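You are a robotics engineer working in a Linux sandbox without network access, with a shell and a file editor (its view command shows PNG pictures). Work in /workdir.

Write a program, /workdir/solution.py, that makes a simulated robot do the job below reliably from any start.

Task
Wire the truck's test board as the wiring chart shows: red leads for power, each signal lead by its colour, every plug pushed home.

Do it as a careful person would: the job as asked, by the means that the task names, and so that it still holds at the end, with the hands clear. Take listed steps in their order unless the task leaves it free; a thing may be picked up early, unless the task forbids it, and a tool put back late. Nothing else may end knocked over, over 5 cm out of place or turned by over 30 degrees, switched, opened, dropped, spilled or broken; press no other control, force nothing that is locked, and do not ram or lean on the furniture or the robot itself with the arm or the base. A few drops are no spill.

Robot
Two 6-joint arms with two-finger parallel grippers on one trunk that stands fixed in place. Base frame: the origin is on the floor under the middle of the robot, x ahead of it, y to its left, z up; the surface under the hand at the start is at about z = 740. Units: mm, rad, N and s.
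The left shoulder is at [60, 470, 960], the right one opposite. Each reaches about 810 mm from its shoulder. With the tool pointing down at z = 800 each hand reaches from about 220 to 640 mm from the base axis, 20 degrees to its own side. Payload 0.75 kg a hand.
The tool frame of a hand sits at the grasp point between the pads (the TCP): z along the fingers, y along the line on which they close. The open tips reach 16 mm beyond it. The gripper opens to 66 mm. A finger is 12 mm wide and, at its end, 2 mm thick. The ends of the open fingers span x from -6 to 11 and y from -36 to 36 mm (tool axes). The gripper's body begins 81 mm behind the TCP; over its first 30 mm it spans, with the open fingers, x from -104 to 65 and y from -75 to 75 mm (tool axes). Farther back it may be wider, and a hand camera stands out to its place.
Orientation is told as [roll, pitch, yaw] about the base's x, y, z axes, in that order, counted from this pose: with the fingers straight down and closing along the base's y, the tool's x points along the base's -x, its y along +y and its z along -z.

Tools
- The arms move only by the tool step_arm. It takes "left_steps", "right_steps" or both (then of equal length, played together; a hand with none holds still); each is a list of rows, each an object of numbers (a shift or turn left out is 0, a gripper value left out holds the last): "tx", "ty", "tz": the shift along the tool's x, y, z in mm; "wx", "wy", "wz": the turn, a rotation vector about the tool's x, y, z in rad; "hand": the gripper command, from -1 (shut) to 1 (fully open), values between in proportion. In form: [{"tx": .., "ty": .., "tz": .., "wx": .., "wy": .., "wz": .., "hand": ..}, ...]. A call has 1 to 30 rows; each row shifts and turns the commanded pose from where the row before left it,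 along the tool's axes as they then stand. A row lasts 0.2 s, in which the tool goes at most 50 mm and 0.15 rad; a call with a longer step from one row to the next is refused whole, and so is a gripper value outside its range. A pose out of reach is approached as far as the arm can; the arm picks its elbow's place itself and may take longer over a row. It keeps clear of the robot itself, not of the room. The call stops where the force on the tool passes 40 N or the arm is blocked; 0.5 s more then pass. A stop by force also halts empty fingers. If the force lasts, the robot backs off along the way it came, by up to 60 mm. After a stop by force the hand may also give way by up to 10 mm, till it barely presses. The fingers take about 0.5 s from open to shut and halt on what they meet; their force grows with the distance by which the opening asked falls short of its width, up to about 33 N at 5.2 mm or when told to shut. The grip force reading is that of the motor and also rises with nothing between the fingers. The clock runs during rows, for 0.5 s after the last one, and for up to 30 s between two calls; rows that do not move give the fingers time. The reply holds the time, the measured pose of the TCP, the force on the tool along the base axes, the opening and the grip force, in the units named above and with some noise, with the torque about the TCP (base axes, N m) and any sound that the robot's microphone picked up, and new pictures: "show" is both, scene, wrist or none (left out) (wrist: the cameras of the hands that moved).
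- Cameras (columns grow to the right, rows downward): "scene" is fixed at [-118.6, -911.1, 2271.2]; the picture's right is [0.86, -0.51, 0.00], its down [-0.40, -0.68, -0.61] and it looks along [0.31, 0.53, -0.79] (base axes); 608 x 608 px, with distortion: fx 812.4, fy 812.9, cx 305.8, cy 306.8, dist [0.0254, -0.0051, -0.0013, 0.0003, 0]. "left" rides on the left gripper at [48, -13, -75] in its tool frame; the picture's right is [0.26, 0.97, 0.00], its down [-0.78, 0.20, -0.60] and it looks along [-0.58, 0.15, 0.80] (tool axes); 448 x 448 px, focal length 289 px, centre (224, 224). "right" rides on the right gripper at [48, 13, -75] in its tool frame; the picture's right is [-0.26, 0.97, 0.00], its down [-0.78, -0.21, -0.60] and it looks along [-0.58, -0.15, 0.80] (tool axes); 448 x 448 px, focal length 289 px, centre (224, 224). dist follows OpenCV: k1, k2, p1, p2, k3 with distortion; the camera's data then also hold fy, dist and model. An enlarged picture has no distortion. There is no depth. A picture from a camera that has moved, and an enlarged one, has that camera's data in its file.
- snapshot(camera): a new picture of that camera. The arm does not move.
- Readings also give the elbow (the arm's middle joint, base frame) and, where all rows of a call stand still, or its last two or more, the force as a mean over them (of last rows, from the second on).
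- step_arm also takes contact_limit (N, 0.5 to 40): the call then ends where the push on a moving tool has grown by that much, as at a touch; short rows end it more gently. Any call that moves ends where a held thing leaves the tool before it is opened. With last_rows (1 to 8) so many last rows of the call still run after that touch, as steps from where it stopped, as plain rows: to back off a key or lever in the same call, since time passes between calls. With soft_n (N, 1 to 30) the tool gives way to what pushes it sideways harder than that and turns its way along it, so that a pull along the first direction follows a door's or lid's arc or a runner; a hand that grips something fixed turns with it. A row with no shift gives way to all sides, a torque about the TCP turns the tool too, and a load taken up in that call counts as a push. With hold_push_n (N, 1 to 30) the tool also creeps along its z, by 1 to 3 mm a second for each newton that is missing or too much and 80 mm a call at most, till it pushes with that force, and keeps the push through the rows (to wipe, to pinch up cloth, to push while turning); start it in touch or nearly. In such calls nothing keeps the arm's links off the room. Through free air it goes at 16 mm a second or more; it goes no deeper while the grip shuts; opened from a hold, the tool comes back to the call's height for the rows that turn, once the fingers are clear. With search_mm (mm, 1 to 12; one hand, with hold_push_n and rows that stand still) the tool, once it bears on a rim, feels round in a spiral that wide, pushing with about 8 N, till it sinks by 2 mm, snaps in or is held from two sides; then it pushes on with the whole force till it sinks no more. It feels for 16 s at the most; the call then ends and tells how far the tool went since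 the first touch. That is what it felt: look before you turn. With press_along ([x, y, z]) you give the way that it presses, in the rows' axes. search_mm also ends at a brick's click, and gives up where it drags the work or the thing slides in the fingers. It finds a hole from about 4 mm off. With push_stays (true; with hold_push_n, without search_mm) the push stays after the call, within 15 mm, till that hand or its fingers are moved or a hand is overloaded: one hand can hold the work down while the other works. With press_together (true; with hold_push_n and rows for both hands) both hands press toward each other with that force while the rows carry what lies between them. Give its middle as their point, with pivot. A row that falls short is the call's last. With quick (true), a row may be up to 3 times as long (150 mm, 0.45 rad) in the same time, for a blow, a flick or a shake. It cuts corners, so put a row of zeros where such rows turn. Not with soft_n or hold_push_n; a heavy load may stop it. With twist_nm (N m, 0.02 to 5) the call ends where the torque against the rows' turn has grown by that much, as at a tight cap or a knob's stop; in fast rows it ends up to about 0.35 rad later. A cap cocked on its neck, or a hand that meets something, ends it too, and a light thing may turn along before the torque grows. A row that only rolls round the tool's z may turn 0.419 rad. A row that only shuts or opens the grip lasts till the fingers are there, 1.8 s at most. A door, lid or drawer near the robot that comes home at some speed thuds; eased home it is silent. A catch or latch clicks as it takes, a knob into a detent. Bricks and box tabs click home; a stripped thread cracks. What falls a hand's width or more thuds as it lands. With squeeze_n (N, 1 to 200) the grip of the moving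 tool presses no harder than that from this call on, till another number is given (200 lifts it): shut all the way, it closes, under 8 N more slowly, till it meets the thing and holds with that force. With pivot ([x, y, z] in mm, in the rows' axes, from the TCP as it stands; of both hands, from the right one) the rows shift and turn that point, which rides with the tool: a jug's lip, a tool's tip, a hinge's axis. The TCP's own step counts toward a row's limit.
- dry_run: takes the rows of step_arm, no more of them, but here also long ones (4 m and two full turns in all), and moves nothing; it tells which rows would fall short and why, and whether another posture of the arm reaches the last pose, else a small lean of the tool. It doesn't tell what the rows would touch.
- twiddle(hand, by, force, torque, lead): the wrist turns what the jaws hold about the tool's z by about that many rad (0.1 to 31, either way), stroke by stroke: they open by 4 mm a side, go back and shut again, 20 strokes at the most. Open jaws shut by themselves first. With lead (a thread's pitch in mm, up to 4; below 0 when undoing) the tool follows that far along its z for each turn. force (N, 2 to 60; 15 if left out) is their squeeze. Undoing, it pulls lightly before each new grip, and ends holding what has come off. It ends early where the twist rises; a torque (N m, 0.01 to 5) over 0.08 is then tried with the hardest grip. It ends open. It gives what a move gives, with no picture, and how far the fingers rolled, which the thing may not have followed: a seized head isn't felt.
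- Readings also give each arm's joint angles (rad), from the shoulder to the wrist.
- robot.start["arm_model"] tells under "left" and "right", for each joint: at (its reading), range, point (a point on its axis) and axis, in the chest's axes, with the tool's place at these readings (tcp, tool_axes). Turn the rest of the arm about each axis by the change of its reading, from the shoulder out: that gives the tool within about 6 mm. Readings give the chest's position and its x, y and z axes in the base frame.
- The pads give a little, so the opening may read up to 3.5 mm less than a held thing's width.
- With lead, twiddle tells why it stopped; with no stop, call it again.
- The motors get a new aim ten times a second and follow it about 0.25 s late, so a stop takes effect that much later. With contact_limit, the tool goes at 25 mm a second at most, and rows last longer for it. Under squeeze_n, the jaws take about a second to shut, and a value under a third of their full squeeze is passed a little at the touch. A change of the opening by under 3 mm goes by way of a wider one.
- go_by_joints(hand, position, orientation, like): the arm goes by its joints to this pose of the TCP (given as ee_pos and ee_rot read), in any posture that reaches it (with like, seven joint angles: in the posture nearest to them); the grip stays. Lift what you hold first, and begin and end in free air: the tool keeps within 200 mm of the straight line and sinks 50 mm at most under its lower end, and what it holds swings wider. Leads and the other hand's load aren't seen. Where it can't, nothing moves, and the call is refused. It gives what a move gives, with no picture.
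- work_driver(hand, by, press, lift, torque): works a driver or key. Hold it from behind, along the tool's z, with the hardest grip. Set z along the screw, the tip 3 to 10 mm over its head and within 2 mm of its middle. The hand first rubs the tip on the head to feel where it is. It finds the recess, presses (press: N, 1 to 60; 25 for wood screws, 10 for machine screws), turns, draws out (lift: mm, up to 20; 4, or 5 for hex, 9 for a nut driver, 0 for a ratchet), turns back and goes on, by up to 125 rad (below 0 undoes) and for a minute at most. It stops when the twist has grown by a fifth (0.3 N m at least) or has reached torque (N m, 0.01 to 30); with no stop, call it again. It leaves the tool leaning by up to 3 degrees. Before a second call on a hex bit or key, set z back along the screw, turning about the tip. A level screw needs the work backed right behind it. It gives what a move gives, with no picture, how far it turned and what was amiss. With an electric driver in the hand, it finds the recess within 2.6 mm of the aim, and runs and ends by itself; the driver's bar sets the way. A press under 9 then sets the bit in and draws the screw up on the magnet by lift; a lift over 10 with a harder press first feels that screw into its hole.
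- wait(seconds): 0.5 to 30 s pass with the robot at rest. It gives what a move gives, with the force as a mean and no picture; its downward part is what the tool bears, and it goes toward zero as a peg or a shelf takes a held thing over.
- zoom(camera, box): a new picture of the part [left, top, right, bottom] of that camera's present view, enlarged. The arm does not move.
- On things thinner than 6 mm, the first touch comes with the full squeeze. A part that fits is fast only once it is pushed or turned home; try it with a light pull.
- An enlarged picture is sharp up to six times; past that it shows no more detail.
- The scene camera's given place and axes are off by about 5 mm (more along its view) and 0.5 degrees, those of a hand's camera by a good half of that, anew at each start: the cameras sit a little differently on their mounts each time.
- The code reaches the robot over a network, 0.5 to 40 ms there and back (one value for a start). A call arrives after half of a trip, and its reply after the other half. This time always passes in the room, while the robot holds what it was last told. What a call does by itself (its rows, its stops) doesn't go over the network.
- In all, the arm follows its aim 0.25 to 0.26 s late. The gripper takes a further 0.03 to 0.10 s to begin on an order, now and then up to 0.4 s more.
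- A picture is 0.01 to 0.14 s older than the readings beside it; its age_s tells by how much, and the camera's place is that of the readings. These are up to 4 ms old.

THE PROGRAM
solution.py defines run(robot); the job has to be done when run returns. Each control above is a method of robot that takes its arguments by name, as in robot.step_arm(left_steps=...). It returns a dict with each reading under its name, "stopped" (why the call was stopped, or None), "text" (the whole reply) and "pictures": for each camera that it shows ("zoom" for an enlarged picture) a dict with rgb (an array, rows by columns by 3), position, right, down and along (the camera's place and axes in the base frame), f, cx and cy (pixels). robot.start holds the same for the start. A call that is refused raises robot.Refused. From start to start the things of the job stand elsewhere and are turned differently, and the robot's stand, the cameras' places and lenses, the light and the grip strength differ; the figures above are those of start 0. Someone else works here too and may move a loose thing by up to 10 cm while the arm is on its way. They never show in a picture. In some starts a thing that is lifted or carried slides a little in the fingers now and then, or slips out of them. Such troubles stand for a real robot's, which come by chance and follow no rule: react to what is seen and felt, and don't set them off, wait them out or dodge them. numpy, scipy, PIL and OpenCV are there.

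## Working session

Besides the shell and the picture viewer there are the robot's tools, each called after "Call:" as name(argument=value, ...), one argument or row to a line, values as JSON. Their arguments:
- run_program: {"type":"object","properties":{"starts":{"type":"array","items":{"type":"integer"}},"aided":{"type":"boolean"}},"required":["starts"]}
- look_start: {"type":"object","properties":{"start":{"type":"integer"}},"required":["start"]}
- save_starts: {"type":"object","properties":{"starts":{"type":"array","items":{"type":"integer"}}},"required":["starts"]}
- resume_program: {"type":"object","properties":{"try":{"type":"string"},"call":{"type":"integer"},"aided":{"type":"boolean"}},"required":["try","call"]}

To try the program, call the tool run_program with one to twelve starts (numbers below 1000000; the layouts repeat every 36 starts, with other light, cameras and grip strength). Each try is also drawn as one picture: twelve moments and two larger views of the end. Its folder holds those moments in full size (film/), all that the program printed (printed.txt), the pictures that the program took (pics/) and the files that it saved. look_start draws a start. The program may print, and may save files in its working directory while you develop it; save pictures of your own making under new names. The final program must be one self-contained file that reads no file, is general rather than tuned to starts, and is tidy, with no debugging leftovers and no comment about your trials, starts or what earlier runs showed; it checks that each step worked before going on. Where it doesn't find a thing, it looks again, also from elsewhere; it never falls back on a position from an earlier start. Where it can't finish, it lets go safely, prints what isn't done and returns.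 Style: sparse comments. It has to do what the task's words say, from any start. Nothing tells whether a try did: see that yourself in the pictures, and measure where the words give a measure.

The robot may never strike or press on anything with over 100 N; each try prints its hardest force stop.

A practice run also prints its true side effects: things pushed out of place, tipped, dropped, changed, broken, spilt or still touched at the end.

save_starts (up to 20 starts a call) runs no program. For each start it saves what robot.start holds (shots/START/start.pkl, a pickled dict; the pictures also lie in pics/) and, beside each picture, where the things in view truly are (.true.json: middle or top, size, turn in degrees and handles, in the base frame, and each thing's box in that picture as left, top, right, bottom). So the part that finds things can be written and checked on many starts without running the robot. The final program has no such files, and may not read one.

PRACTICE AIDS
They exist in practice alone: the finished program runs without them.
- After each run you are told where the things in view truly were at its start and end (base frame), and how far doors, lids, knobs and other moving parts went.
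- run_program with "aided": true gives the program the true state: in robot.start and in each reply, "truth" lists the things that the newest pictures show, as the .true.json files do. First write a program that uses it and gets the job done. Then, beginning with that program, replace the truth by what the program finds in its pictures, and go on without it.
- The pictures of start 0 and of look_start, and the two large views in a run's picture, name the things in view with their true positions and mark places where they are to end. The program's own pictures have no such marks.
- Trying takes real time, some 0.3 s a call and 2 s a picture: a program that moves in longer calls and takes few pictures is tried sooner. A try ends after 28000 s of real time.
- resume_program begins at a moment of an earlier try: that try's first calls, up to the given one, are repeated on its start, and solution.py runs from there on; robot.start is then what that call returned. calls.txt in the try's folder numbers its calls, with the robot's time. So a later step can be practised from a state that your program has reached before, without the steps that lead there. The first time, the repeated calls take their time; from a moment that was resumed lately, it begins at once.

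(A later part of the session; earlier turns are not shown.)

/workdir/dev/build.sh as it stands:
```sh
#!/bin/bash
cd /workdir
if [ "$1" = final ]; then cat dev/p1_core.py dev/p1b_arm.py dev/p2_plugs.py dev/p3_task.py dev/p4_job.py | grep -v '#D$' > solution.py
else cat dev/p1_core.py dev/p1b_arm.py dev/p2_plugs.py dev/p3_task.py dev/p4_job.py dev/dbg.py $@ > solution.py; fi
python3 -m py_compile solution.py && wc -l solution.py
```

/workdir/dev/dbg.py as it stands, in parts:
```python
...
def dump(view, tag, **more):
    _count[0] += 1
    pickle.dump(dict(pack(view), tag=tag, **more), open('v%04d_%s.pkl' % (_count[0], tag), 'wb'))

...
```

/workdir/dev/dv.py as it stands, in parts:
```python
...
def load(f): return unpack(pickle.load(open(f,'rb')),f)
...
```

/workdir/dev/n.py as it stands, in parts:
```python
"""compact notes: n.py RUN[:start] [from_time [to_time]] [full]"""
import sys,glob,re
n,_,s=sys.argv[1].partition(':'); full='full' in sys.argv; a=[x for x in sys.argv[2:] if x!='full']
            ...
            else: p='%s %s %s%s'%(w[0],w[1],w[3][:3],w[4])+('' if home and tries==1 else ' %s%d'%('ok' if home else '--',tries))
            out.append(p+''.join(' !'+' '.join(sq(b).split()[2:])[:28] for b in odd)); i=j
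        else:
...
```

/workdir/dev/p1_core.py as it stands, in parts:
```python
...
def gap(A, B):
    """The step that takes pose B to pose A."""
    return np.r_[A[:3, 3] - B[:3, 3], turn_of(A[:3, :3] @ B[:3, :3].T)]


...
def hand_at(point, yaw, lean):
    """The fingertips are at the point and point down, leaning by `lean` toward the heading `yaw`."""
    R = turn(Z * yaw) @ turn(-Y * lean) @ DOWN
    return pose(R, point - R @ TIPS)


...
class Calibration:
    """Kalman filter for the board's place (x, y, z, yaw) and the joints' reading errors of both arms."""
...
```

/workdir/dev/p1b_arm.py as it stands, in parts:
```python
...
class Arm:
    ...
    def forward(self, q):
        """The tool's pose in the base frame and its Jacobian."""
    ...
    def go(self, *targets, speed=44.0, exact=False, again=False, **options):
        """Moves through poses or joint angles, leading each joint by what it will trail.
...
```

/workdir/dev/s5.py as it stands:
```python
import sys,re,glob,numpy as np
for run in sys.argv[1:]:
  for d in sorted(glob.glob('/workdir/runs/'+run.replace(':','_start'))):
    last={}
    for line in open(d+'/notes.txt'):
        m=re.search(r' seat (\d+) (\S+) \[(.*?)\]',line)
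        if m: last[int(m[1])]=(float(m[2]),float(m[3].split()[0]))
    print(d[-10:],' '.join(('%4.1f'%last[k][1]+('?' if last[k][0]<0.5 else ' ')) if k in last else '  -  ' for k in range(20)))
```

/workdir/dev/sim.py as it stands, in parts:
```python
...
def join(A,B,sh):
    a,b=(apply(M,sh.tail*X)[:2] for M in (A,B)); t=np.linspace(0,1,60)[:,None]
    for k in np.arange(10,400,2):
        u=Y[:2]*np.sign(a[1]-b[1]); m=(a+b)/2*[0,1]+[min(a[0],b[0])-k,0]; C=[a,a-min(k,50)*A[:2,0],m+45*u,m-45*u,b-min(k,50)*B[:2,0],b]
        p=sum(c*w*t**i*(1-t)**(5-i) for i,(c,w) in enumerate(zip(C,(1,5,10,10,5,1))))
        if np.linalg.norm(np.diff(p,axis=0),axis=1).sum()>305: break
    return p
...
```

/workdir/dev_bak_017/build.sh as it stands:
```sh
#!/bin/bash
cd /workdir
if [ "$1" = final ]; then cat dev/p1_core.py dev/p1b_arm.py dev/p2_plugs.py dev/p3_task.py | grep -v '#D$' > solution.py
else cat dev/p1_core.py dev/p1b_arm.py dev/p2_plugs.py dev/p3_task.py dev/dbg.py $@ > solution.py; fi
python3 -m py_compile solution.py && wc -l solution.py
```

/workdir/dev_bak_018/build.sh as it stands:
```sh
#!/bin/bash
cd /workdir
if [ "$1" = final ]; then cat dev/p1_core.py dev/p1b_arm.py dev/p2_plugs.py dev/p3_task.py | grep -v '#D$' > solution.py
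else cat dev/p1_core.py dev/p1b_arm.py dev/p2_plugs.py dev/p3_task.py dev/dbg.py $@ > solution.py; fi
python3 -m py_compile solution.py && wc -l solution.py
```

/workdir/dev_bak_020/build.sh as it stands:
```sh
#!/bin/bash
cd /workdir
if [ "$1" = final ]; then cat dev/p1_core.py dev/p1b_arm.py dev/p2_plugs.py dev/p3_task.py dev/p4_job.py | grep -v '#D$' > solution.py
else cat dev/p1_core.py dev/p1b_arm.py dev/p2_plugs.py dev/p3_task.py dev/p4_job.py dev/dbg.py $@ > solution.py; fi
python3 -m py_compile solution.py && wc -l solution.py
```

```bash
cd /workdir; python3 dev/n.py 22
```

```text
== 022_start0
25 v5 S:yel* !STOP left None ['left hand o | 56 v8 yel9 | 88 v15 yel7 | 120 v22 yel6 | 153 v29 yel8 | 193 v36 S:pur !STOP right None ['right hand | 232 v40 ora16 | 269 v47 ora19 | 309 v54 S:yel !STOP left None ['left hand o | 343 v57 yel1 | 378 v64 yel5 | 412 v71 yel3 | 443 v78 yel0 | 478 v85 S:yel* -- !STOP left None ['left hand o !STOP left None ['left hand o !STOP left None ['left hand o !STOP left None ['left hand o !STOP left None ['left hand o !STOP left None ['left hand o | 491 v87 S:yel* -- !STOP left None ['left hand o !STOP left None ['left hand o !STOP left None ['left hand o | 505 v89 yel2 | 538 v96 yel4 | 578 v103 S:gre* | 611 v106 gre15 | 644 v113 gre18 | 677 v120 S:blu -- !BAD PINCH 0.4 | 700 v124 S:blu | 731 v128 bla10 | 763 v135 bla13 | 801 v142 blu14 | 835 v149 blu17 | 871 v156 S:pur* -- !STOP right None ['right hand !STOP right None ['right hand !BAD PINCH 0.0 | 890 v159 S:pur | 925 v162 S:pur* -- !STOP right None ['right hand !BAD PINCH 0.0 | 945 v165 S:pur* -- !STOP right None ['right hand !BAD PINCH 0.0 | 964 v168 pur12 | 1000 v175 pur11
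== 022_start1
24 v5 yel3 | 56 v12 yel0 | 90 v19 bla10 | 124 v26 bla13 | 156 v33 S:yel -- !STOP left None ['left hand o !BAD PINCH 0.0 | 180 v36 S:yel* -- !STOP left None ['left hand o !BAD PINCH 0.0 | 200 v39 S:pur | 237 v43 ora16 | 267 v50 ora19 | 303 v57 gre18 | 336 v64 gre15 | 368 v71 pur12 | 398 v78 pur11 | 428 v85 S:yel* -- !BAD PINCH 0.0 | 450 v88 S:yel* !STOP left None ['left hand o | 478 v91 yel5 | 508 v98 yel1 | 539 v105 yel2 | 569 v112 yel4 | 605 v119 S:yel | 637 v122 S:blu | 670 v126 blu14 | 702 v133 blu17 | 735 v140 yel8 | 771 v147 yel6 | 806 v154 S:yel* | 843 v158 yel7 | 875 v165 yel9 | 921 v175 pus18 --1
== 022_start10
25 v5 S:pur !STOP right None ['right hand | 62 v9 ora16 | 96 v16 ora19 | 127 v23 S:yel* !STOP left None ['left hand o | 158 v26 yel0 | 192 v33 yel3 | 223 v40 yel2 | 254 v47 yel4 | 286 v54 S:yel* -- !STOP left None ['left hand o !BAD PINCH 0.3 | 304 v57 S:yel* -- !STOP left None ['left hand o !BAD PINCH 0.0 | 323 v60 S:bla | 356 v63 S:gre | 387 v66 pur11 | 418 v73 pur12 | 454 v80 S:gre* !STOP right None ['right hand | 487 v83 gre18 | 521 v90 gre15 | 552 v97 S:bla -- !STOP right None ['right hand !STOP right None ['right hand !STOP right None ['right hand !STOP right None ['right hand !STOP right None ['right hand | 571 v99 S:yel* -- !STOP left None ['left hand o !STOP left None ['left hand o !STOP left None ['left hand o !STOP left None ['left hand o | 586 v101 S:yel !STOP left None ['left hand o | 615 v104 S:yel* -- !STOP left None ['left hand o !STOP left None ['left hand o !STOP left None ['left hand o !STOP left None ['left hand o !STOP left None ['left hand o !STOP left None ['left hand o | 632 v107 S:yel -- !STOP left None ['left hand o !STOP left None ['left hand o !STOP left None ['left hand o !STOP left None ['left hand o !STOP left None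 ['left hand o | 648 v109 S:yel* -- !GONE | 660 v113 S:yel -- !STOP right None ['right hand !STOP right None ['right hand !STOP right None ['right hand !STOP right None ['right hand !STOP right None ['right hand | 682 v115 S:yel* -- !STOP left None ['left hand o !STOP left None ['left hand o !STOP left None ['left hand o !STOP left None ['left hand o !STOP left None ['left hand o !STOP left None ['left hand o | 698 v118 S:yel -- !STOP left None ['left hand o !STOP left None ['left hand o !STOP left None ['left hand o !STOP left None ['left hand o !STOP left None ['left hand o | 712 v120 S:bla* -- !STOP right None ['right hand !STOP right None ['right hand !STOP right None ['right hand !STOP right None ['right hand !STOP right None ['right hand | 731 v122 S:yel -- !STOP left None ['left hand o !BAD PINCH 0.0 | 752 v125 S:yel* -- !STOP left None ['left hand o !BAD PINCH 0.0 | 773 v129 S:yel* !STOP left None ['left hand o | 807 v133 S:yel* -- !STOP left None ['left hand o !BAD PINCH 0.0 | 828 v136 S:yel* -- !STOP left None ['left hand o !BAD PINCH 0.0 | 852 v140 S:blu !HEARD thud !STOP left None ['left hand o | 890 v143 yel7 | 924 v150 yel9 | 964 v157 S:yel* -- !STOP left None ['left hand o !BAD PINCH 0.0 | 982 v160 S:yel* -- !STOP left None ['left hand o !STOP left None ['left hand o !STOP left None ['left hand o !BAD PINCH 0.0 | 1000 v163 S:blu* -- !GONE | 1029 v167 S:yel* !STOP left None ['left hand o !STOP left None ['left hand o | 1066 v171 S:yel* -- !STOP left None ['left hand o !STOP left None ['left hand o !STOP left None ['left hand o !STOP left None ['left hand o !STOP left None ['left hand o | 1082 v174 S:yel -- !GONE | 1101 v177 S:yel* !STOP left None ['left hand o | 1135 v181 S:blu -- !STOP left None ['left hand o !BAD PINCH 0.0 | 1164 v185 S:blu -- !STOP left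 None ['left hand o !BAD PINCH 0.0 | 1193 v189 S:yel | 1225 v192 S:yel* -- !STOP left None ['left hand o !STOP left None ['left hand o !STOP left None ['left hand o !STOP left None ['left hand o !STOP left None ['left hand o | 1239 v194 S:yel* -- !GONE | 1249 v197 S:yel* -- !STOP left None ['left hand o !STOP left None ['left hand o !STOP left None ['left hand o !STOP left None ['left hand o !STOP left None ['left hand o | 1263 v199 S:bla* -- !STOP right None ['right hand !STOP right None ['right hand !STOP right None ['right hand !STOP right None ['right hand !STOP right None ['right hand | 1279 v201 S:yel* -- !STOP left None ['left hand o !STOP left None ['left hand o !STOP left None ['left hand o !STOP left None ['left hand o !STOP left None ['left hand o | 1299 v204 S:yel* !STOP left None ['left hand o !STOP left None ['left hand o | 1332 v207 S:yel !STOP left None ['left hand o | 1361 v210 S:yel* -- !STOP left None ['left hand o !STOP left None ['left hand o !STOP left None ['left hand o !STOP left None ['left hand o | 1376 v212 S:yel* -- !STOP left None ['left hand o !STOP left None ['left hand o !STOP left None ['left hand o | 1391 v214 yel6 | 1423 v221 yel8 --0 !ODD | 1453 v227 yel8 | 1484 v234 S:yel* -- !STOP left None ['left hand o !STOP left None ['left hand o !BAD PINCH 1.4 | 1505 v238 S:yel -- !STOP left None ['left hand o !STOP left None ['left hand o !STOP left None ['left hand o !STOP left None ['left hand o !STOP left None ['left hand o | 1520 v241 S:yel* !STOP left None ['left hand o | 1556 v245 S:yel* -- !STOP left None ['left hand o !STOP left None ['left hand o !STOP left None ['left hand o !STOP left None ['left hand o !STOP left None ['left hand o | 1568 v247 S:blu !STOP left None ['left hand o | 1607 v251 S:blu !STOP right None ['right hand | 1647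 v255 blu17 | 1683 v262 blu14
== 022_start11
24 v5 yel8 | 57 v12 yel6 | 89 v19 yel7 | 122 v26 yel9 | 154 v33 S:pur !STOP right stopped in row 6  | 189 v37 ora16 | 220 v44 ora19 | 254 v51 S:yel* -- !STOP left None ['left hand o !STOP left None ['left hand o !STOP left None ['left hand o !STOP left None ['left hand o !STOP left None ['left hand o | 270 v53 S:yel* -- !STOP left None ['left hand o !STOP left None ['left hand o !STOP left None ['left hand o | 286 v55 S:yel -- !STOP left None ['left hand o !STOP left None ['left hand o !STOP left None ['left hand o !STOP left None ['left hand o !STOP left None ['left hand o !STOP left None ['left hand o | 300 v57 S:yel* | 331 v60 yel2 | 364 v67 yel4 !STOP left stopped in row 1 ( !BAD GRIP 19.9 | 400 v75 S:yel* | 428 v78 S:yel* | 459 v81 yel1 | 488 v88 yel5 --6 !STOP left stopped in row 1 ( !NOHOLE !NOHOLE | 588 v107 S:yel* -- !STOP left None ['left hand o !STOP left None ['left hand o !STOP left None ['left hand o !STOP left None ['left hand o !STOP left None ['left hand o | 602 v109 S:yel -- !STOP left None ['left hand o !STOP left None ['left hand o !STOP left None ['left hand o !STOP left None ['left hand o !STOP left None ['left hand o !BAD PINCH 0.0 | 622 v112 yel5 --0 !HEARD pop !STOP left stopped in row 4 ( | 648 v116 EMPTY 2 | 669 v123 yel2 | 702 v130 movyellow --0 !HEARD pop | 728 v134 EMPTY 2 | 748 v141 yel2 | 781 v148 yel5 | 813 v155 yel3 | 843 v162 yel0 | 874 v169 S:gre | 906 v172 S:bla | 938 v176 gre15 | 971 v183 gre18 | 1003 v190 S:blu -- !STOP right stopped in row 1  !BAD PINCH 7.0 | 1021 v193 S:blu* | 1051 v196 blu14 | 1081 v203 blu17 | 1113 v210 S:bla* -- !STOP right None ['right hand !STOP right None ['right hand !BAD PINCH 0.0 | 1134 v213 S:pur* -- !BAD PINCH 0.3 | 1159 v216 S:bla* -- !STOP right None ['right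 hand !BAD PINCH 0.0 | 1182 v219 S:pur* | 1218 v222 pur12 | 1251 v229 pur11 | 1284 v236 S:bla* -- !STOP right None ['right hand !STOP right None ['right hand !STOP right None ['right hand !STOP right None ['right hand !BAD PINCH 0.0 | 1305 v239 S:bla* -- !BAD PINCH 0.0 | 1336 v242 S:bla* -- !STOP right None ['right hand !BAD PINCH 0.0 | 1354 v245 S:bla* -- !STOP right None ['right hand !STOP right None ['right hand !STOP right None ['right hand | 1369 v247 S:bla* -- !STOP left None ['left hand o !STOP left None ['left hand o !STOP left None ['left hand o !STOP left None ['left hand o | 1390 v249 S:bla* -- !STOP right None ['right hand !BAD PINCH 0.0 | 1410 v252 S:bla* -- !STOP right stopped in row 1  !BAD PINCH 8.4 | 1428 v255 S:bla* | 1461 v258 bla13 | 1491 v265 bla10 ok5 !STOP right stopped in row 2 
== 022_start2
25 v5 yel4 | 60 v12 yel2 | 92 v19 yel5 | 128 v26 yel1 | 159 v33 yel3 | 190 v40 yel0 | 227 v47 S:pur | 268 v51 ora16 | 301 v58 ora19 | 337 v65 S:yel | 372 v68 S:yel* | 405 v71 yel8 ok2 !NOHOLE | 467 v83 S:pur | 502 v87 yel6 | 536 v94 S:yel* | 572 v98 yel7 !STOP left stopped in row 1 ( !BAD GRIP 17.6 | 608 v106 movyellow --0 | 638 v111 movyellow --0 | 666 v116 unpyellow --0 !HEARD pop | 699 v122 pus4 --1 | 735 v129 S:yel* | 767 v132 yel7 | 797 v139 movyellow --0 | 826 v144 movyellow --0 | 854 v149 unpyellow --0 !HEARD pop | 900 v160 S:gre* | 932 v163 S:blu | 965 v167 bla13 | 1003 v174 bla10 | 1041 v181 S:pur* | 1071 v184 pur11 | 1108 v191 pur12 | 1144 v198 S:gre* -- !BAD PINCH 0.4 | 1165 v201 gre18 | 1199 v208 gre15 | 1236 v215 S:blu* | 1270 v219 blu17 | 1307 v226 blu14 | 1344 v233 S:yel* | 1376 v236 yel7 ok2 | 1426 v245 movyellow --0 | 1454 v250 movyellow --0 | 1478 v255 unpyellow --0 !HEARD pop | 1528 v267 S:yel* -- !GONE | 1541 v270 S:yel* | 1569 v273 yel7 --0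 !GONE | 1585 v276 yel7 --0 !GONE | 1600 v279 S:yel* | 1628 v282 yel9 | 1664 v289 unpyellow --0 !HEARD pop | 1711 v301 S:yel*
== 022_start3
24 v5 S:yel* | 58 v8 yel3 | 92 v15 yel0 | 124 v22 yel2 | 158 v29 yel4 --6 !STOP left stopped in row 2 ( !STOP left stopped in row 1 ( !STOP left stopped in row 2 ( | 278 v46 yel4 | 314 v53 S:pur !STOP right None ['right hand | 352 v57 ora16 | 386 v64 ora19 | 417 v71 pur12 | 447 v78 pur11 | 485 v85 S:bla -- !STOP right None ['right hand !BAD PINCH 0.0 | 512 v89 S:bla -- !STOP right None ['right hand !BAD PINCH 0.0 | 535 v92 S:bla | 570 v96 gre18 | 603 v103 gre15 | 634 v110 S:yel -- !STOP left None ['left hand o !STOP left None ['left hand o !STOP left None ['left hand o !STOP left None ['left hand o !STOP left None ['left hand o | 656 v113 S:yel* !STOP left None ['left hand o | 691 v117 yel5 | 723 v124 yel1 | 758 v131 S:yel !HEARD thud | 787 v134 S:yel | 818 v137 S:blu* | 860 v141 blu17 | 896 v148 blu14 | 929 v155 S:yel* | 960 v158 yel7 | 994 v165 yel9 | 1024 v172 S:yel* -- !STOP left None ['left hand o !STOP left None ['left hand o !STOP left None ['left hand o !STOP left None ['left hand o !STOP left None ['left hand o | 1039 v174 S:bla* -- !STOP left None ['left hand o !BAD PINCH 0.0 | 1062 v177 S:yel* -- !STOP left None ['left hand o !STOP left None ['left hand o !STOP left None ['left hand o !STOP left None ['left hand o !STOP left None ['left hand o | 1078 v179 yel8 | 1114 v186 yel6 | 1146 v193 S:bla* | 1180 v196 bla10 ok4 !NOHOLE | 1257 v210 bla13
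== 022_start4
37 v5 yel6 | 69 v12 yel8 | 102 v19 yel0 --0 | 128 v24 yel2 | 162 v31 yel4 | 197 v38 yel3 | 232 v45 yel0 | 267 v52 S:yel* | 298 v55 S:blu -- !BAD PINCH 0.0 | 326 v59 S:blu !STOP right stopped in row 7  | 354 v63 S:blu -- !BAD PINCH 0.3 | 379 v67 S:blu !STOP right None ['right hand | 413 v71 bla13 | 443 v78 bla10 | 474 v85 yel7 | 509 v92 yel9 | 542 v99 S:yel* !STOP left None ['left hand o | 576 v103 yel5 | 611 v110 yel1 | 654 v118 S:pur* | 692 v122 pur12 | 722 v129 pur11 ok4 !NOHOLE !NOHOLE !NOHOLE !NOHOLE !NOHOLE !NOHOLE | 818 v146 S:ora -- !STOP right None ['right hand !STOP right None ['right hand !STOP right None ['right hand !STOP right None ['right hand !STOP right None ['right hand | 834 v148 S:ora -- !STOP right None ['right hand !STOP right None ['right hand !STOP right None ['right hand !STOP right None ['right hand !STOP right None ['right hand | 848 v150 S:ora -- !STOP right None ['right hand !BAD PINCH 0.0 | 867 v153 S:ora -- !BAD PINCH 0.0 | 888 v156 S:ora !STOP right stopped in row 4  | 910 v159 S:ora -- !STOP right None ['right hand !BAD PINCH 0.0 | 929 v162 S:ora -- !STOP right None ['right hand !STOP right None ['right hand !STOP right None ['right hand !STOP right None ['right hand !STOP right None ['right hand | 946 v164 S:ora | 978 v167 ora16 ok2 | 1020 v176 ora19 | 1052 v183 gre18 | 1085 v190 gre15 | 1115 v197 S:blu* -- !STOP right None ['right hand !STOP right None ['right hand !STOP right None ['right hand !STOP right None ['right hand !STOP right None ['right hand !STOP right None ['right hand | 1128 v199 S:blu* -- !STOP right None ['right hand !STOP right None ['right hand !STOP right None ['right hand !STOP right None ['right hand !STOP right None ['right hand !STOP right None ['right hand | 1141 v201 blu14 | 1171 v208 blu17 | 1215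 v218 pus4 --0 !BAD GRIP 0.0 !HEARD pop !BAD GRIP 0.0 | 1231 v222 pus18 --1 | 1265 v229 EMPTY 4 | 1281 v234 yel4 | 1323 v243 pus3 --1
== 022_start5
37 v5 yel8 | 70 v12 yel6 --0 !HEARD pop !BAD GRIP 0.0 !BAD GRIP 0.0 | 93 v17 EMPTY 8 | 108 v22 yel3 | 141 v29 yel0 | 179 v36 S:yel* !STOP left None ['left hand o | 212 v39 yel9 | 244 v46 yel7 | 279 v53 yel8 | 314 v60 yel6 | 353 v67 S:yel* | 387 v71 yel4 | 421 v78 yel2 | 453 v85 S:yel* | 487 v89 yel5 | 519 v96 yel1 | 556 v103 S:blu | 595 v107 S:bla* | 631 v110 bla13 !NOHOLE !NOHOLE !NOHOLE | 677 v119 S:gre | 711 v123 bla10 | 748 v130 S:pur | 788 v134 ora16 !NOHOLE !NOHOLE !NOHOLE | 830 v143 ora19 ok2 !NOHOLE !NOHOLE !NOHOLE !NOHOLE !NOHOLE !NOHOLE | 891 v156 blu17 ok6 !NOHOLE !NOHOLE !NOHOLE !NOHOLE !NOHOLE !NOHOLE !NOHOLE !NOHOLE !NOHOLE !NOHOLE !NOHOLE !NOHOLE !NOHOLE !NOHOLE !NOHOLE !NOHOLE !NOHOLE !NOHOLE | 1033 v185 blu14 ok2 !NOHOLE !NOHOLE !NOHOLE !NOHOLE !NOHOLE !NOHOLE | 1102 v198 S:pur* -- !BAD PINCH 0.4 | 1125 v201 S:gre* | 1159 v205 gre18 !NOHOLE !NOHOLE !NOHOLE | 1202 v214 gre15 --1 !NOHOLE !NOHOLE !NOHOLE !NOHOLE !NOHOLE !NOHOLE !ODD | 1267 v226 gre15 --6 !NOHOLE !NOHOLE !NOHOLE !NOHOLE !NOHOLE !NOHOLE !NOHOLE !NOHOLE !NOHOLE !NOHOLE !NOHOLE !NOHOLE !NOHOLE !NOHOLE !NOHOLE !NOHOLE !NOHOLE !NOHOLE | 1419 v255 gre15 !NOHOLE !NOHOLE !NOHOLE | 1461 v264 S:pur* | 1489 v267 pur12 !NOHOLE !NOHOLE !NOHOLE !NOHOLE !NOHOLE !NOHOLE | 1544 v280 pur11 !NOHOLE !NOHOLE !NOHOLE | 1603 v292 pus3 --1
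== 022_start6
26 v5 S:yel* !STOP left None ['left hand o | 58 v8 yel2 | 94 v15 yel4 | 125 v22 yel3 | 162 v29 yel0 | 195 v36 S:yel* !STOP left None ['left hand o | 225 v39 yel5 | 259 v46 yel1 | 292 v53 S:blu | 333 v57 S:yel* | 369 v60 yel7 | 402 v67 yel9 | 434 v74 S:yel* -- !STOP left None ['left hand o !STOP left None ['left hand o !STOP left None ['left hand o !STOP left None ['left hand o !STOP left None ['left hand o | 450 v77 S:pur* | 487 v81 pur11 | 520 v88 pur12 | 554 v95 S:yel* -- !STOP left None ['left hand o !STOP left None ['left hand o !STOP left None ['left hand o !STOP left None ['left hand o !STOP left None ['left hand o | 575 v98 S:ora -- !STOP right None ['right hand !STOP right None ['right hand !STOP right None ['right hand !STOP right None ['right hand !STOP right None ['right hand !STOP right None ['right hand | 591 v100 S:ora -- !STOP right None ['right hand !STOP right None ['right hand !STOP right None ['right hand !STOP right None ['right hand !BAD PINCH 0.0 | 611 v103 S:ora | 642 v106 S:bla* | 677 v110 bla10 | 712 v117 bla13 | 744 v124 S:ora* | 773 v127 ora16 | 804 v134 ora19 | 836 v141 S:blu* | 866 v144 S:blu | 895 v147 gre18 | 927 v154 gre15 | 957 v161 S:blu* -- !STOP right None ['right hand !STOP right None ['right hand !STOP right None ['right hand !STOP right None ['right hand !STOP right None ['right hand | 970 v163 S:blu* -- !STOP right None ['right hand !STOP right None ['right hand !STOP right None ['right hand !STOP right None ['right hand !STOP right None ['right hand | 982 v165 S:blu -- !STOP right None ['right hand !STOP right None ['right hand !STOP right None ['right hand !STOP right None ['right hand | 995 v167 S:yel* -- !STOP left None ['left hand o !BAD PINCH 0.0 | 1017 v171 S:blu* -- !STOP right None ['right hand !STOP right None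 ['right hand !STOP right None ['right hand | 1034 v173 S:yel -- !STOP left None ['left hand o !STOP left None ['left hand o !STOP left None ['left hand o !STOP left None ['left hand o !STOP left None ['left hand o | 1054 v176 S:blu* -- !STOP right None ['right hand !STOP right None ['right hand !STOP right None ['right hand | 1071 v178 S:yel* | 1107 v182 yel6 ok2 | 1148 v191 yel8 | 1182 v198 S:blu* | 1214 v201 blu14 | 1244 v208 blu17
== 022_start7
24 v5 yel3 | 62 v12 yel0 | 94 v19 S:pur | 127 v22 ora16 | 158 v29 ora19 | 193 v36 S:yel* !STOP left None ['left hand o | 225 v39 yel6 | 259 v46 S:yel* -- !STOP left None ['left hand o !BAD PINCH 0.0 | 281 v50 S:yel* !STOP left None ['left hand o | 314 v54 yel8 | 349 v61 yel1 | 382 v68 yel5 | 418 v75 S:gre* -- !STOP right None ['right hand !BAD PINCH 0.0 | 440 v78 yel4 | 477 v85 yel2 | 507 v92 S:blu | 540 v96 S:yel* -- !GONE | 553 v99 S:gre -- !BAD PINCH 0.0 | 578 v102 blu14 | 613 v109 blu17 --0 | 630 v112 blu17 --2 !BAD GRIP 11.4 !STOP right stopped in row 5  !DROPPED 0.0 !ODD | 678 v122 unpblue --0 !HEARD pop | 713 v129 pus17 --1 | 746 v136 blu14 | 778 v143 S:gre -- !STOP right None ['right hand !BAD PINCH 0.0 | 796 v146 S:gre -- !STOP right None ['right hand !BAD PINCH 0.0 | 819 v149 S:gre !STOP right stopped in row 10 | 848 v152 S:yel* -- !STOP left None ['left hand o !BAD PINCH 0.0 | 871 v155 S:gre !STOP right None ['right hand | 907 v159 bla10 | 938 v166 bla13 | 968 v173 S:gre* -- !BAD PINCH 0.0 | 990 v176 S:pur* -- !BAD PINCH 0.0 | 1012 v180 S:gre -- !STOP right None ['right hand !BAD PINCH 0.0 | 1033 v183 S:gre -- !STOP right None ['right hand !BAD PINCH 0.0 | 1051 v186 S:gre -- !STOP right None ['right hand !BAD PINCH 0.0 | 1072 v189 S:gre | 1102 v192 gre15 | 1136 v199 gre18 | 1168 v206 S:yel* -- !STOP right None ['right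 hand !STOP right None ['right hand !STOP right None ['right hand !BAD PINCH 0.0 | 1191 v210 S:yel* -- !STOP right None ['right hand !STOP right None ['right hand !STOP right None ['right hand !STOP right None ['right hand !STOP right None ['right hand | 1210 v213 S:pur* -- !BAD PINCH 0.0 | 1233 v217 S:yel* -- !STOP right None ['right hand !STOP right None ['right hand !STOP right None ['right hand | 1252 v220 S:pur* -- !BAD PINCH 0.0 | 1274 v224 S:yel* | 1312 v228 yel7 | 1344 v235 yel9 | 1380 v242 S:pur* | 1417 v246 pur12 | 1450 v253 pur11
== 022_start8
27 v5 yel3 | 60 v12 yel0 | 96 v19 yel6 | 129 v26 yel8 | 164 v33 yel7 | 201 v40 movyellow --0 | 230 v45 movyellow --0 | 259 v50 unpyellow --0 !HEARD pop | 305 v60 S:yel* -- !STOP left None ['left hand o !BAD PINCH 0.0 | 328 v63 S:pur | 368 v67 ora16 !NOHOLE | 407 v75 ora19 ok2 | 455 v84 S:yel* | 488 v87 yel4 | 519 v94 yel2 | 553 v101 S:yel* | 584 v104 yel9 | 620 v111 yel7 --0 !BAD GRIP 2.3 !BAD GRIP 4.9 | 646 v117 unpyellow --0 !HEARD pop | 684 v123 pus8 --1 !STOP left stopped in row 2 ( | 719 v130 S:yel* | 756 v134 yel5 | 786 v141 yel1 | 819 v148 S:yel* | 854 v151 yel7 | 891 v158 movyellow --0 | 916 v163 movyellow --0 | 940 v168 unpyellow --0 !HEARD pop | 986 v179 S:gre* | 1021 v183 gre15 | 1057 v190 gre18 --6 !NOHOLE !NOHOLE !NOHOLE | 1174 v210 S:bla | 1204 v213 gre18 | 1237 v220 S:blu | 1271 v224 blu17 !NOHOLE !NOHOLE | 1312 v233 blu14 !NOHOLE !NOHOLE | 1358 v242 bla10 !NOHOLE !NOHOLE | 1400 v251 bla13 !NOHOLE !NOHOLE | 1444 v260 S:pur* | 1474 v263 pur11 | 1512 v270 pur12 | 1545 v277 S:yel* | 1578 v280 yel7 | 1613 v287 yel9
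== 022_start9
26 v5 yel0 | 59 v12 yel3 | 94 v19 S:blu | 134 v23 yel8 | 172 v30 yel6 | 208 v37 S:yel* -- !STOP left None ['left hand o !STOP left None ['left hand o !STOP left None ['left hand o !STOP left None ['left hand o !STOP left None ['left hand o | 229 v40 S:pur !STOP right None ['right hand | 266 v44 ora16 | 299 v51 ora19 | 332 v58 S:yel* -- !STOP left None ['left hand o !BAD PINCH 0.0 | 356 v61 S:yel* -- !STOP left None ['left hand o !STOP left None ['left hand o !STOP left None ['left hand o !STOP left None ['left hand o !STOP left None ['left hand o | 374 v64 S:yel* -- !STOP left None ['left hand o !BAD PINCH 0.0 | 394 v67 S:yel* -- !STOP left None ['left hand o !STOP left None ['left hand o !STOP left None ['left hand o !STOP left None ['left hand o !STOP left None ['left hand o | 412 v70 S:yel !STOP left None ['left hand o | 443 v73 yel4 | 476 v80 yel2 | 512 v87 yel9 | 554 v94 yel7 | 591 v101 S:blu* -- !STOP right None ['right hand !STOP right None ['right hand !STOP right None ['right hand !STOP right None ['right hand !STOP right None ['right hand !STOP right None ['right hand | 607 v103 S:gre* | 641 v107 S:yel !STOP right None ['right hand | 679 v111 yel5 | 710 v118 yel1 | 748 v125 pur12 | 782 v132 pur11 | 818 v139 S:blu -- !STOP right None ['right hand !STOP right None ['right hand !STOP right None ['right hand !STOP right None ['right hand | 833 v141 S:gre -- !BAD PINCH 0.3 | 856 v145 bla10 | 891 v152 bla13 ok2 | 937 v161 S:gre !STOP right None ['right hand | 972 v165 blu14 | 1005 v172 blu17 | 1038 v179 S:gre* -- !GONE | 1047 v182 S:gre* -- !BAD PINCH 0.0 | 1066 v185 S:gre* -- !STOP right None ['right hand !STOP right None ['right hand !BAD PINCH 0.0 | 1083 v188 S:gre* -- !STOP right None ['right hand !BAD PINCH 0.0 | 1101 v191 S:gre* -- !GONE | 1109 v194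 S:gre* !STOP right None ['right hand | 1138 v197 S:gre* -- !STOP right None ['right hand !STOP right None ['right hand !BAD PINCH 0.0 | 1155 v200 S:gre -- !GONE | 1164 v203 S:gre* -- !STOP right None ['right hand !BAD PINCH 0.3 | 1182 v206 S:gre* -- !GONE | 1190 v209 S:gre* -- !BAD PINCH 0.3 | 1208 v212 S:gre* -- !STOP right None ['right hand !STOP right None ['right hand !STOP right None ['right hand !BAD PINCH 0.0 | 1224 v215 S:gre* -- !STOP right None ['right hand !BAD PINCH 0.0 | 1242 v218 S:gre* | 1272 v221 gre15 | 1309 v228 gre18
```

```bash
cd /workdir; ls runs/022_start4 | grep -v '^[vc][0-9]'; python3 dev/s5.py '022:*'
```

```text
calls.txt
film
film.png
log.pkl
notes.txt
pics
printed.txt
solution.py
022_start0  0.4   0.3   0.4   0.4   0.4  -0.2   0.1   0.1  -0.3   0.4   1.4   0.8   0.5   2.2?  1.3   1.3   0.7   0.9   1.0   1.0 
022_start1  0.5   0.4   0.2  -0.4   0.5   0.3   0.4   0.4   0.2   0.0   1.6   1.1   0.8   2.0?  1.2   1.7   1.2   1.0   0.6   0.3 
22_start10   -     -     -     -     -     -     -     -     -     -     -     -     -     -     -     -     -     -     -     -  
22_start11  0.3  -0.1   0.3   0.4  -0.1   0.1   0.1   0.1  -0.3  -0.7   1.5?  1.0   0.7   1.8?  1.1   1.3   0.9   1.0   0.8   0.9 
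022_start2  0.2   0.4  -0.1   0.0   0.6   0.7   0.3   0.0?  0.4  -2.0?  1.6   1.5   0.8   1.9?  0.9   1.1   0.7   0.7   0.9   0.9 
022_start3 -0.3   0.6   0.1   0.4   0.1   0.0  -0.0   0.1   0.4   0.0   1.3   1.2   0.8   2.2?  1.0   1.3   0.7   0.9   1.1   1.1 
022_start4  0.4  -0.2  -0.6   0.4   0.4   0.3  -0.2   0.0  -0.7  -0.0   1.4?  0.7   0.7   2.0?  0.9   1.6   0.4   1.1   1.2   0.9 
022_start5  0.4   0.3   1.4   0.5   0.4   0.2  -0.2  -0.1  -0.2  -0.1   1.6   1.0   1.3   1.8?  0.4   1.0   0.7   0.8   0.9   0.3 
022_start6  0.4   0.4   0.4   0.4  -0.2   0.4   0.2   0.4  -0.4  -0.4   1.9   1.3   0.8   1.7?  1.1   1.2   0.7   1.0   1.0   0.7 
022_start7  0.3   0.2   0.1   0.2   0.4   0.3   0.2   0.4   0.3   0.1   1.2   1.3   1.1   2.0?  1.3   1.4   0.4   0.9   1.2   0.4 
022_start8  0.3   0.3   1.0  -0.1  -0.3   0.3   0.2   0.6   0.2   0.8   1.8   1.1   1.2   2.3?  0.7   0.9   0.6   0.5   0.9   0.0 
022_start9 -0.0   0.1   0.4   0.4   0.5  -0.2   0.3  -0.2   0.4   0.2   2.1   0.2   1.0   1.8?  0.7   1.3   0.6   1.1   1.4   0.3 
```

```bash
cd /workdir; python3 - <<'E'
s=open('dev/n.py').read()
s=s.replace("""''.join(' !'+' '.join(sq(b).split()[2:])[:28] for b in odd))""","""''.join(' !'+k+('x%d'%len(list(g))).replace('x1','') for k,g in itertools.groupby(re.sub(r'STOP (\\w)\\w+ None.*',r'REACH',re.sub(r'STOP \\w+ stopped.*','FORCE',' '.join(sq(b).split()[2:])))[:20] for b in odd)))""").replace('import sys,glob,re','import sys,glob,re,itertools')
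open('dev/n.py','w').write(s)
E
python3 dev/n.py 22:0 20 56 full; python3 dev/n.py 22:0 476 505 full;  python3 dev/n.py 22:0 870 890 full
```

```text
== 022_start0
22 v2 sight 529.0 0.0 9.3 118/161,29/37 chi 1.3
22 v2 sight 529.0 0.0 0.9 89/121,21/24 chi 6.1
22 v3 survey 120 2
25 v3 sight 529.0 0.0 5.4 115/129,28/28 chi 1.1
25 v3 sight 529.0 0.0 0.8 50/56,16/16 chi 5.6
25 v4 survey 350 2
25 v5 leads yel(-105,240|13|1.2/2,1.4/5) yel(-39,225|12|1.5/0,1.5/0) yel(-66,121|18|1.5/0,1.5/0) yel(-76,36|17|1.4/0,1.5/0) yel(-79,426|17|1.5/0,1.5/0) ora(-194,-250|12|1.5/0,1.5/0) gre(-119,-109|14|1.5/1,1.5/0) blu(-59,-55|15|1.4/0,1.4/0) pur(-117,-396|14|1.5
25 v5 goal yellow 9 10.1 ['yellow'] trouble 0.0
25 v5 shift cost 0.2
25 v5 PLAN shift yellow [-66 120.6] for yellow 9 1 ('left', 154) to [-180 150 0]
34 v6 cable 0.83 2.0
37 v6 height 2.7 [0 1.1 0.8]
38 v6 height -0.1 [0.5 -0.1 0.2]
38 v6 down [1.2 1.1 -0.1] [0.5 -0.1 0.2]
40 v6 pinched 3.0
49 v6 STOP left None ['left hand out of reach, approached as far as the arm can'] [1.1 0.4 2 0 0.7 -0.4] [0.6 0.2 1.7]
49 v6 laid 2.6
56 v6 sight 529.0 0.0 15.1 136/161,28/34 chi 0.5
56 v6 sight 529.0 0.0 0.9 87/102,15/16 chi 3.9
56 v7 survey 150 2
56 v8 leads yel(-104,239|10|1.4/1,1.4/9) yel(-74,78|16|1.5/0,1.4/0) yel(-42,225|12|1.5/0,1.4/0) yel(-200,118|14|1.4/0,1.5/0) yel(-79,426|17|1.5/0,1.5/0) ora(-194,-250|12|1.5/0,1.5/0) gre(-119,-109|14|1.5/1,1.5/0) blu(-53,-14|15|1.4/0,1.4/0) pur(-117,-396|14|1.
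56 v8 goal yellow 9 0.3 [] trouble 0.0
56 v8 PLAN yellow 9 [-56 34] -10 deg cost 0.0 left lean 45 [-0 -0 -0]
== 022_start0
478 v83 sight 529.0 0.0 11.6 118/129,27/28 chi 0.8
478 v83 sight 529.0 0.0 0.8 47/56,13/16 chi 3.5
478 v84 survey 345 2
478 v85 leads yel(-245,173|46|1.5/0,1.5/0) gre(-118,-109|17|1.5/3,1.6/0) blu(-61,-55|16|1.5/0,1.5/0) pur(-241,-37|27|1.5/0,1.5/0) bla(-50,-135|25|1.5/0,1.5/1)
478 v85 goal yellow 4 17.3 ['yellow'] trouble inf
478 v85 shift cost 11.1
478 v85 PLAN shift yellow [-245.4 173.3] for yellow 4 1 ('left', 214) to [-180 200 0.3]
482 v85 STOP left None ['left hand out of reach, approached as far as the arm can'] [1.1 0.2 2.2 0 0.8 0.6] [0.6 0.7 1.2]
483 v85 STOP left None ['left hand out of reach, approached as far as the arm can'] [1.1 0.2 2.2 0 0.8 0.7] [1.6 -2 -1.3]
485 v85 STOP left None ['left hand out of reach, approached as far as the arm can'] [1.1 0.2 2.2 0 0.8 0.6] [0.5 -0.9 0.6]
486 v85 STOP left None ['left hand out of reach, approached as far as the arm can'] [1.1 0.2 2.2 0 0.8 0.6] [0.3 0 0.4]
487 v85 STOP left None ['left hand out of reach, approached as far as the arm can'] [1.1 0.2 2.2 0 0.8 0.6] [0.8 -0.7 2 ]
488 v85 STOP left None ['left hand out of reach, approached as far as the arm can'] [1.1 0.2 2.2 0 0.8 0.6] [-0.3 -0.4 0.9]
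491 v85 sight 529.0 0.0 10.8 137/158,27/32 chi 0.5
491 v85 sight 529.0 0.0 0.8 87/98,21/24 chi 1.8
491 v86 survey 211 2
491 v87 leads yel(-245,173|36|1.5/0,1.5/0) gre(-118,-109|17|1.5/3,1.6/0) blu(-61,-55|16|1.5/0,1.5/0) pur(-293,-35|26|1.5/0,1.5/0) bla(-50,-135|25|1.5/0,1.5/1)
491 v87 goal yellow 4 20.3 ['yellow'] trouble inf
491 v87 shift cost 10.0
491 v87 PLAN shift yellow [-244.7 173.3] for yellow 4 1 ('left', 204) to [-180 200 0.3]
496 v87 STOP left None ['left hand out of reach, approached as far as the arm can'] [1.1 0.1 2.2 0 0.8 0.5] [0.7 -0.4 0.7]
498 v87 STOP left None ['left hand out of reach, approached as far as the arm can'] [1.1 0.1 2.2 0 0.8 0.5] [-0.7 0.7 1 ]
501 v87 STOP left None ['left hand out of reach, approached as far as the arm can'] [1.1 0.1 2.2 0 0.8 0.5] [-0.7 1.1 0.2]
505 v87 sight 529.0 0.0 11.2 137/155,28/32 chi 0.1
505 v87 sight 529.0 0.0 0.8 79/97,20/24 chi 0.7
505 v88 survey 213 2
505 v89 leads yel(-230,252|40|1.5/0,1.5/0) gre(-118,-109|17|1.5/3,1.6/0) blu(-61,-55|16|1.5/0,1.5/0) pur(-293,-35|26|1.5/0,1.5/0) bla(-50,-135|25|1.5/0,1.5/1)
505 v89 goal yellow 2 11.5 [] trouble 11.1
505 v89 PLAN yellow 2 [-212 250] -10 deg cost 1.8 left lean 10 [-0 -0 -0]
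== 022_start0
871 v154 sight 529.0 0.0 12.2 154/176,36/36 chi 0.5
871 v154 sight 529.0 0.0 0.8 108/123,29/30 chi 6.5
871 v155 survey -215 2
871 v156 leads pur(-293,-38|34|1.5/0,1.5/0)
871 v156 goal purple 11 17.1 ['purple'] trouble inf
871 v156 shift cost 4.7
871 v156 PLAN shift purple [-292.5 -37.6] for purple 11 1 ('right', 154) to [-120 -30 0.3]
877 v156 sight failed 288.0 6/21,3/6
877 v157 cable 0.73 -1.5
881 v157 height 8.8 [0 0.4 0.8]
882 v157 height 8.6 [-0.2 1.2 0.7]
882 v157 STOP right None ['right hand out of reach, approached as far as the arm can'] [1.3 1 0.9 -0 1.3 1.3] [-0.7 0.9 0.5]
882 v157 down [0.6 0.4 8.4] [-0.7 0.9 0.5]
884 v157 STOP right None ['right hand out of reach, approached as far as the arm can'] [1.3 1 0.9 -0 1.3 1.3] [-0.4 -1.3 1.1]
884 v157 BAD PINCH 0.0
890 v157 sight 529.0 0.0 8.2 149/165,35/37 chi 0.8
890 v157 sight 529.0 0.0 0.9 154/171,34/36 chi 1.8
890 v158 survey 4 2
890 v159 leads pur(-361,-49|624|1.5/0,1.5/0)
890 v159 goal purple 11 22.1 ['purple'] trouble inf
890 v159 shift cost 7.0
890 v159 PLAN shift purple [-360.9 -49 ] for purple 11 1 ('right', 134) to [-120 -30 0.3]
```

```bash
cd /workdir; cat > dev/w1.py <<'E'
import pickle,glob,numpy as np,collections,re
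np.set_printoptions(precision=2,suppress=True,linewidth=200)
C=collections.Counter(); ex=[]
for d in sorted(glob.glob('/workdir/runs/022_*')):
    st,log,mv=pickle.load(open(d+'/log.pkl','rb'))
    for i,(name,kw,r,t) in enumerate(log):
        for k in r:
            if 'reach' in k:
                C[re.sub(r'[-\d.]+','#',k+': '+str(r[k]))]+=1; h=k.split()[0]; ex.append((d[-3:],i,r['clock'],k,r[k],r[h+'_joint angles'],r[h+'_ee_pos'],len(kw[h+'_steps'])))
for k,v in C.most_common(): print(v,k[:300])
for e in ex[:14]: print(*e)
print(st['arm_model']['left']['range'])
E
python3 dev/w1.py
```

```text
191 left hand out of reach, approached as far as the arm can: row # (row #: the arm would meet the robot's body; short by # mm and # rad)
145 right hand out of reach, approached as far as the arm can: row # (row #: the arm would meet the robot's body; short by # mm and # rad)
rt0 31 49.3 left hand out of reach, approached as far as the arm can row 21 (row 21: the arm would meet the robot's body; short by 13.0 mm and 0.0 rad) [1.148, 0.396, 0.0, 2.049, 0.021, 0.707, -0.433] [205.5, 139.7, 783.6] 23
rt0 150 220.7 right hand out of reach, approached as far as the arm can row 22 (row 22: the arm would meet the robot's body; short by 7.0 mm and 0.017 rad) [1.281, 0.981, 0.0, 0.974, -0.037, 1.192, 0.853] [226.3, 64.0, 764.8] 23
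rt0 224 335.0 left hand out of reach, approached as far as the arm can row 19 (row 19: the arm would meet the robot's body; short by 9.0 mm and 0.0 rad) [1.012, 0.052, 0.0, 2.414, 0.019, 0.674, -1.171] [197.5, 245.6, 822.3] 24
rt0 332 482.4 left hand out of reach, approached as far as the arm can row 11 (row 11: the arm would meet the robot's body; short by 10.0 mm and 0.0 rad) [1.1, 0.187, 0.0, 2.168, 0.007, 0.796, 0.639] [206.8, 180.0, 832.3] 16
rt0 333 483.4 left hand out of reach, approached as far as the arm can row 2 (row 2: the arm would meet the robot's body; short by 4.0 mm and 0.0 rad) [1.114, 0.166, 0.0, 2.183, 0.007, 0.812, 0.654] [199.6, 183.8, 835.9] 4
rt0 334 485.0 left hand out of reach, approached as far as the arm can row 5 (row 5: the arm would meet the robot's body; short by 4.0 mm and 0.0 rad) [1.087, 0.206, 0.0, 2.19, 0.033, 0.754, 0.609] [205.2, 183.7, 821.3] 9
rt0 335 485.7 left hand out of reach, approached as far as the arm can row 1 (row 1: the arm would meet the robot's body; short by 8.0 mm and 0.0 rad) [1.087, 0.206, 0.0, 2.192, 0.033, 0.754, 0.609] [205.2, 183.8, 821.2] 4
rt0 336 487.3 left hand out of reach, approached as far as the arm can row 5 (row 5: the arm would meet the robot's body; short by 13.0 mm and 0.0 rad) [1.091, 0.187, 0.0, 2.187, 0.026, 0.785, 0.623] [204.2, 184.9, 828.4] 10
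rt0 337 488.0 left hand out of reach, approached as far as the arm can row 1 (row 1: the arm would meet the robot's body; short by 8.0 mm and 0.0 rad) [1.091, 0.187, 0.0, 2.187, 0.026, 0.785, 0.623] [204.1, 185.0, 828.2] 4
rt0 341 495.6 left hand out of reach, approached as far as the arm can row 9 (row 9: the arm would meet the robot's body; short by 13.0 mm and 0.0 rad) [1.098, 0.101, 0.0, 2.203, 0.024, 0.846, 0.456] [198.5, 192.0, 851.7] 15
rt0 343 498.3 left hand out of reach, approached as far as the arm can row 3 (row 3: the arm would meet the robot's body; short by 13.0 mm and 0.0 rad) [1.094, 0.106, 0.0, 2.211, 0.031, 0.834, 0.45] [197.5, 192.8, 848.5] 9
rt0 345 500.8 left hand out of reach, approached as far as the arm can row 3 (row 3: the arm would meet the robot's body; short by 14.0 mm and 0.0 rad) [1.103, 0.103, 0.0, 2.213, 0.023, 0.84, 0.461] [196.2, 193.6, 849.1] 9
rt0 617 882.2 right hand out of reach, approached as far as the arm can row 1 (row 1: the arm would meet the robot's body; short by 4.0 mm and 0.0 rad) [1.283, 1.028, 0.0, 0.892, -0.035, 1.279, 1.316] [224.8, 63.8, 762.5] 1
rt0 619 883.7 right hand out of reach, approached as far as the arm can row 1 (row 1: the arm would meet the robot's body; short by 4.0 mm and 0.017 rad) [1.283, 1.028, 0.0, 0.89, -0.03, 1.279, 1.314] [224.2, 64.0, 762.2] 3
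[[-3.05433, 3.05433], [-1.81514, 1.22173], [0.0, 0.0], [0.03491, 3.10669], [-3.05433, 3.05433], [-1.8326, 2.19911], [-3.05433, 3.05433]]
```

View /workdir/runs/022_start10/film.png

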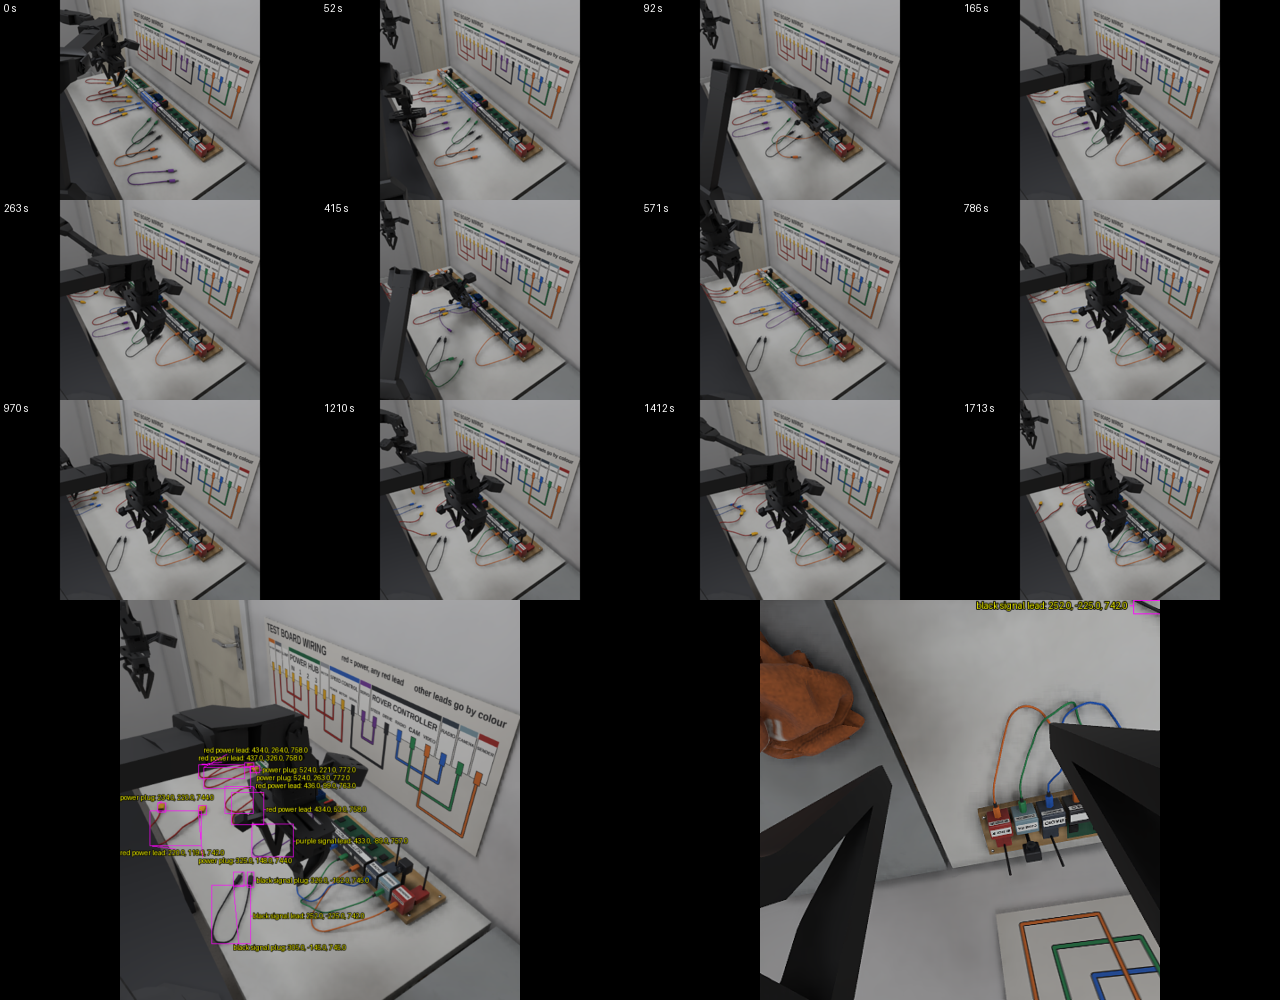

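```bash
cd /workdir; cat > dev/x1.py <<'E'

def run(robot):
    cal = Calibration(); arms = [Arm(robot, n, cal) for n in ('left', 'right')]
    out = []
    def rows_for(arm, poses):
        rows, here = [], arm.forward(arm.q)[0]
        for there in poses:
            step = gap(there, here); R = here[:3, :3]
            rows.append(dict(zip(('tx', 'ty', 'tz', 'wx', 'wy', 'wz'), np.r_[R.T @ step[:3], R.T @ step[3:]].tolist())))
            here = there
        return rows
    for arm, other in (arms, arms[::-1]):
        other.go(hand_at(np.array([-240, other.side * 400, 230]), 0, 0))
        arm.go(hand_at(np.array([-170, arm.side * 200, 150]), 0, 0))
        grid = itertools.product(np.arange(-150, 571, 60), (741, 790, 860, 950), (-1.57, -0.8, 0, 0.8, 1.57, 2.6, -2.6), (0, 0.35)) if arm.side > 0 else itertools.product(np.arange(-90, 571, 120), (741, 860), (-1.57, 0, 1.57), (0,))
        for y, z, yaw, lean in grid:
            if lean and (z not in (741, 860) or abs(yaw) > 1): continue
            poses = [hand_at(np.array([x, arm.side * y, z]), yaw * arm.side, lean) for x in np.arange(340, 130, -7)]
            try:
                r = robot.dry_run(**{arm.name + '_steps': rows_for(arm, poses)})
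            except robot.Refused as e:
                r = {'text': 'REFUSED ' + str(e)}
            out.append((arm.name, y, z, yaw, lean, r))
            if len(out) < 4: print(r)
        pickle.dump(out, open('dry.pkl', 'wb'))
E
dev/build.sh dev/x1.py
```

```text
1966 solution.py
```

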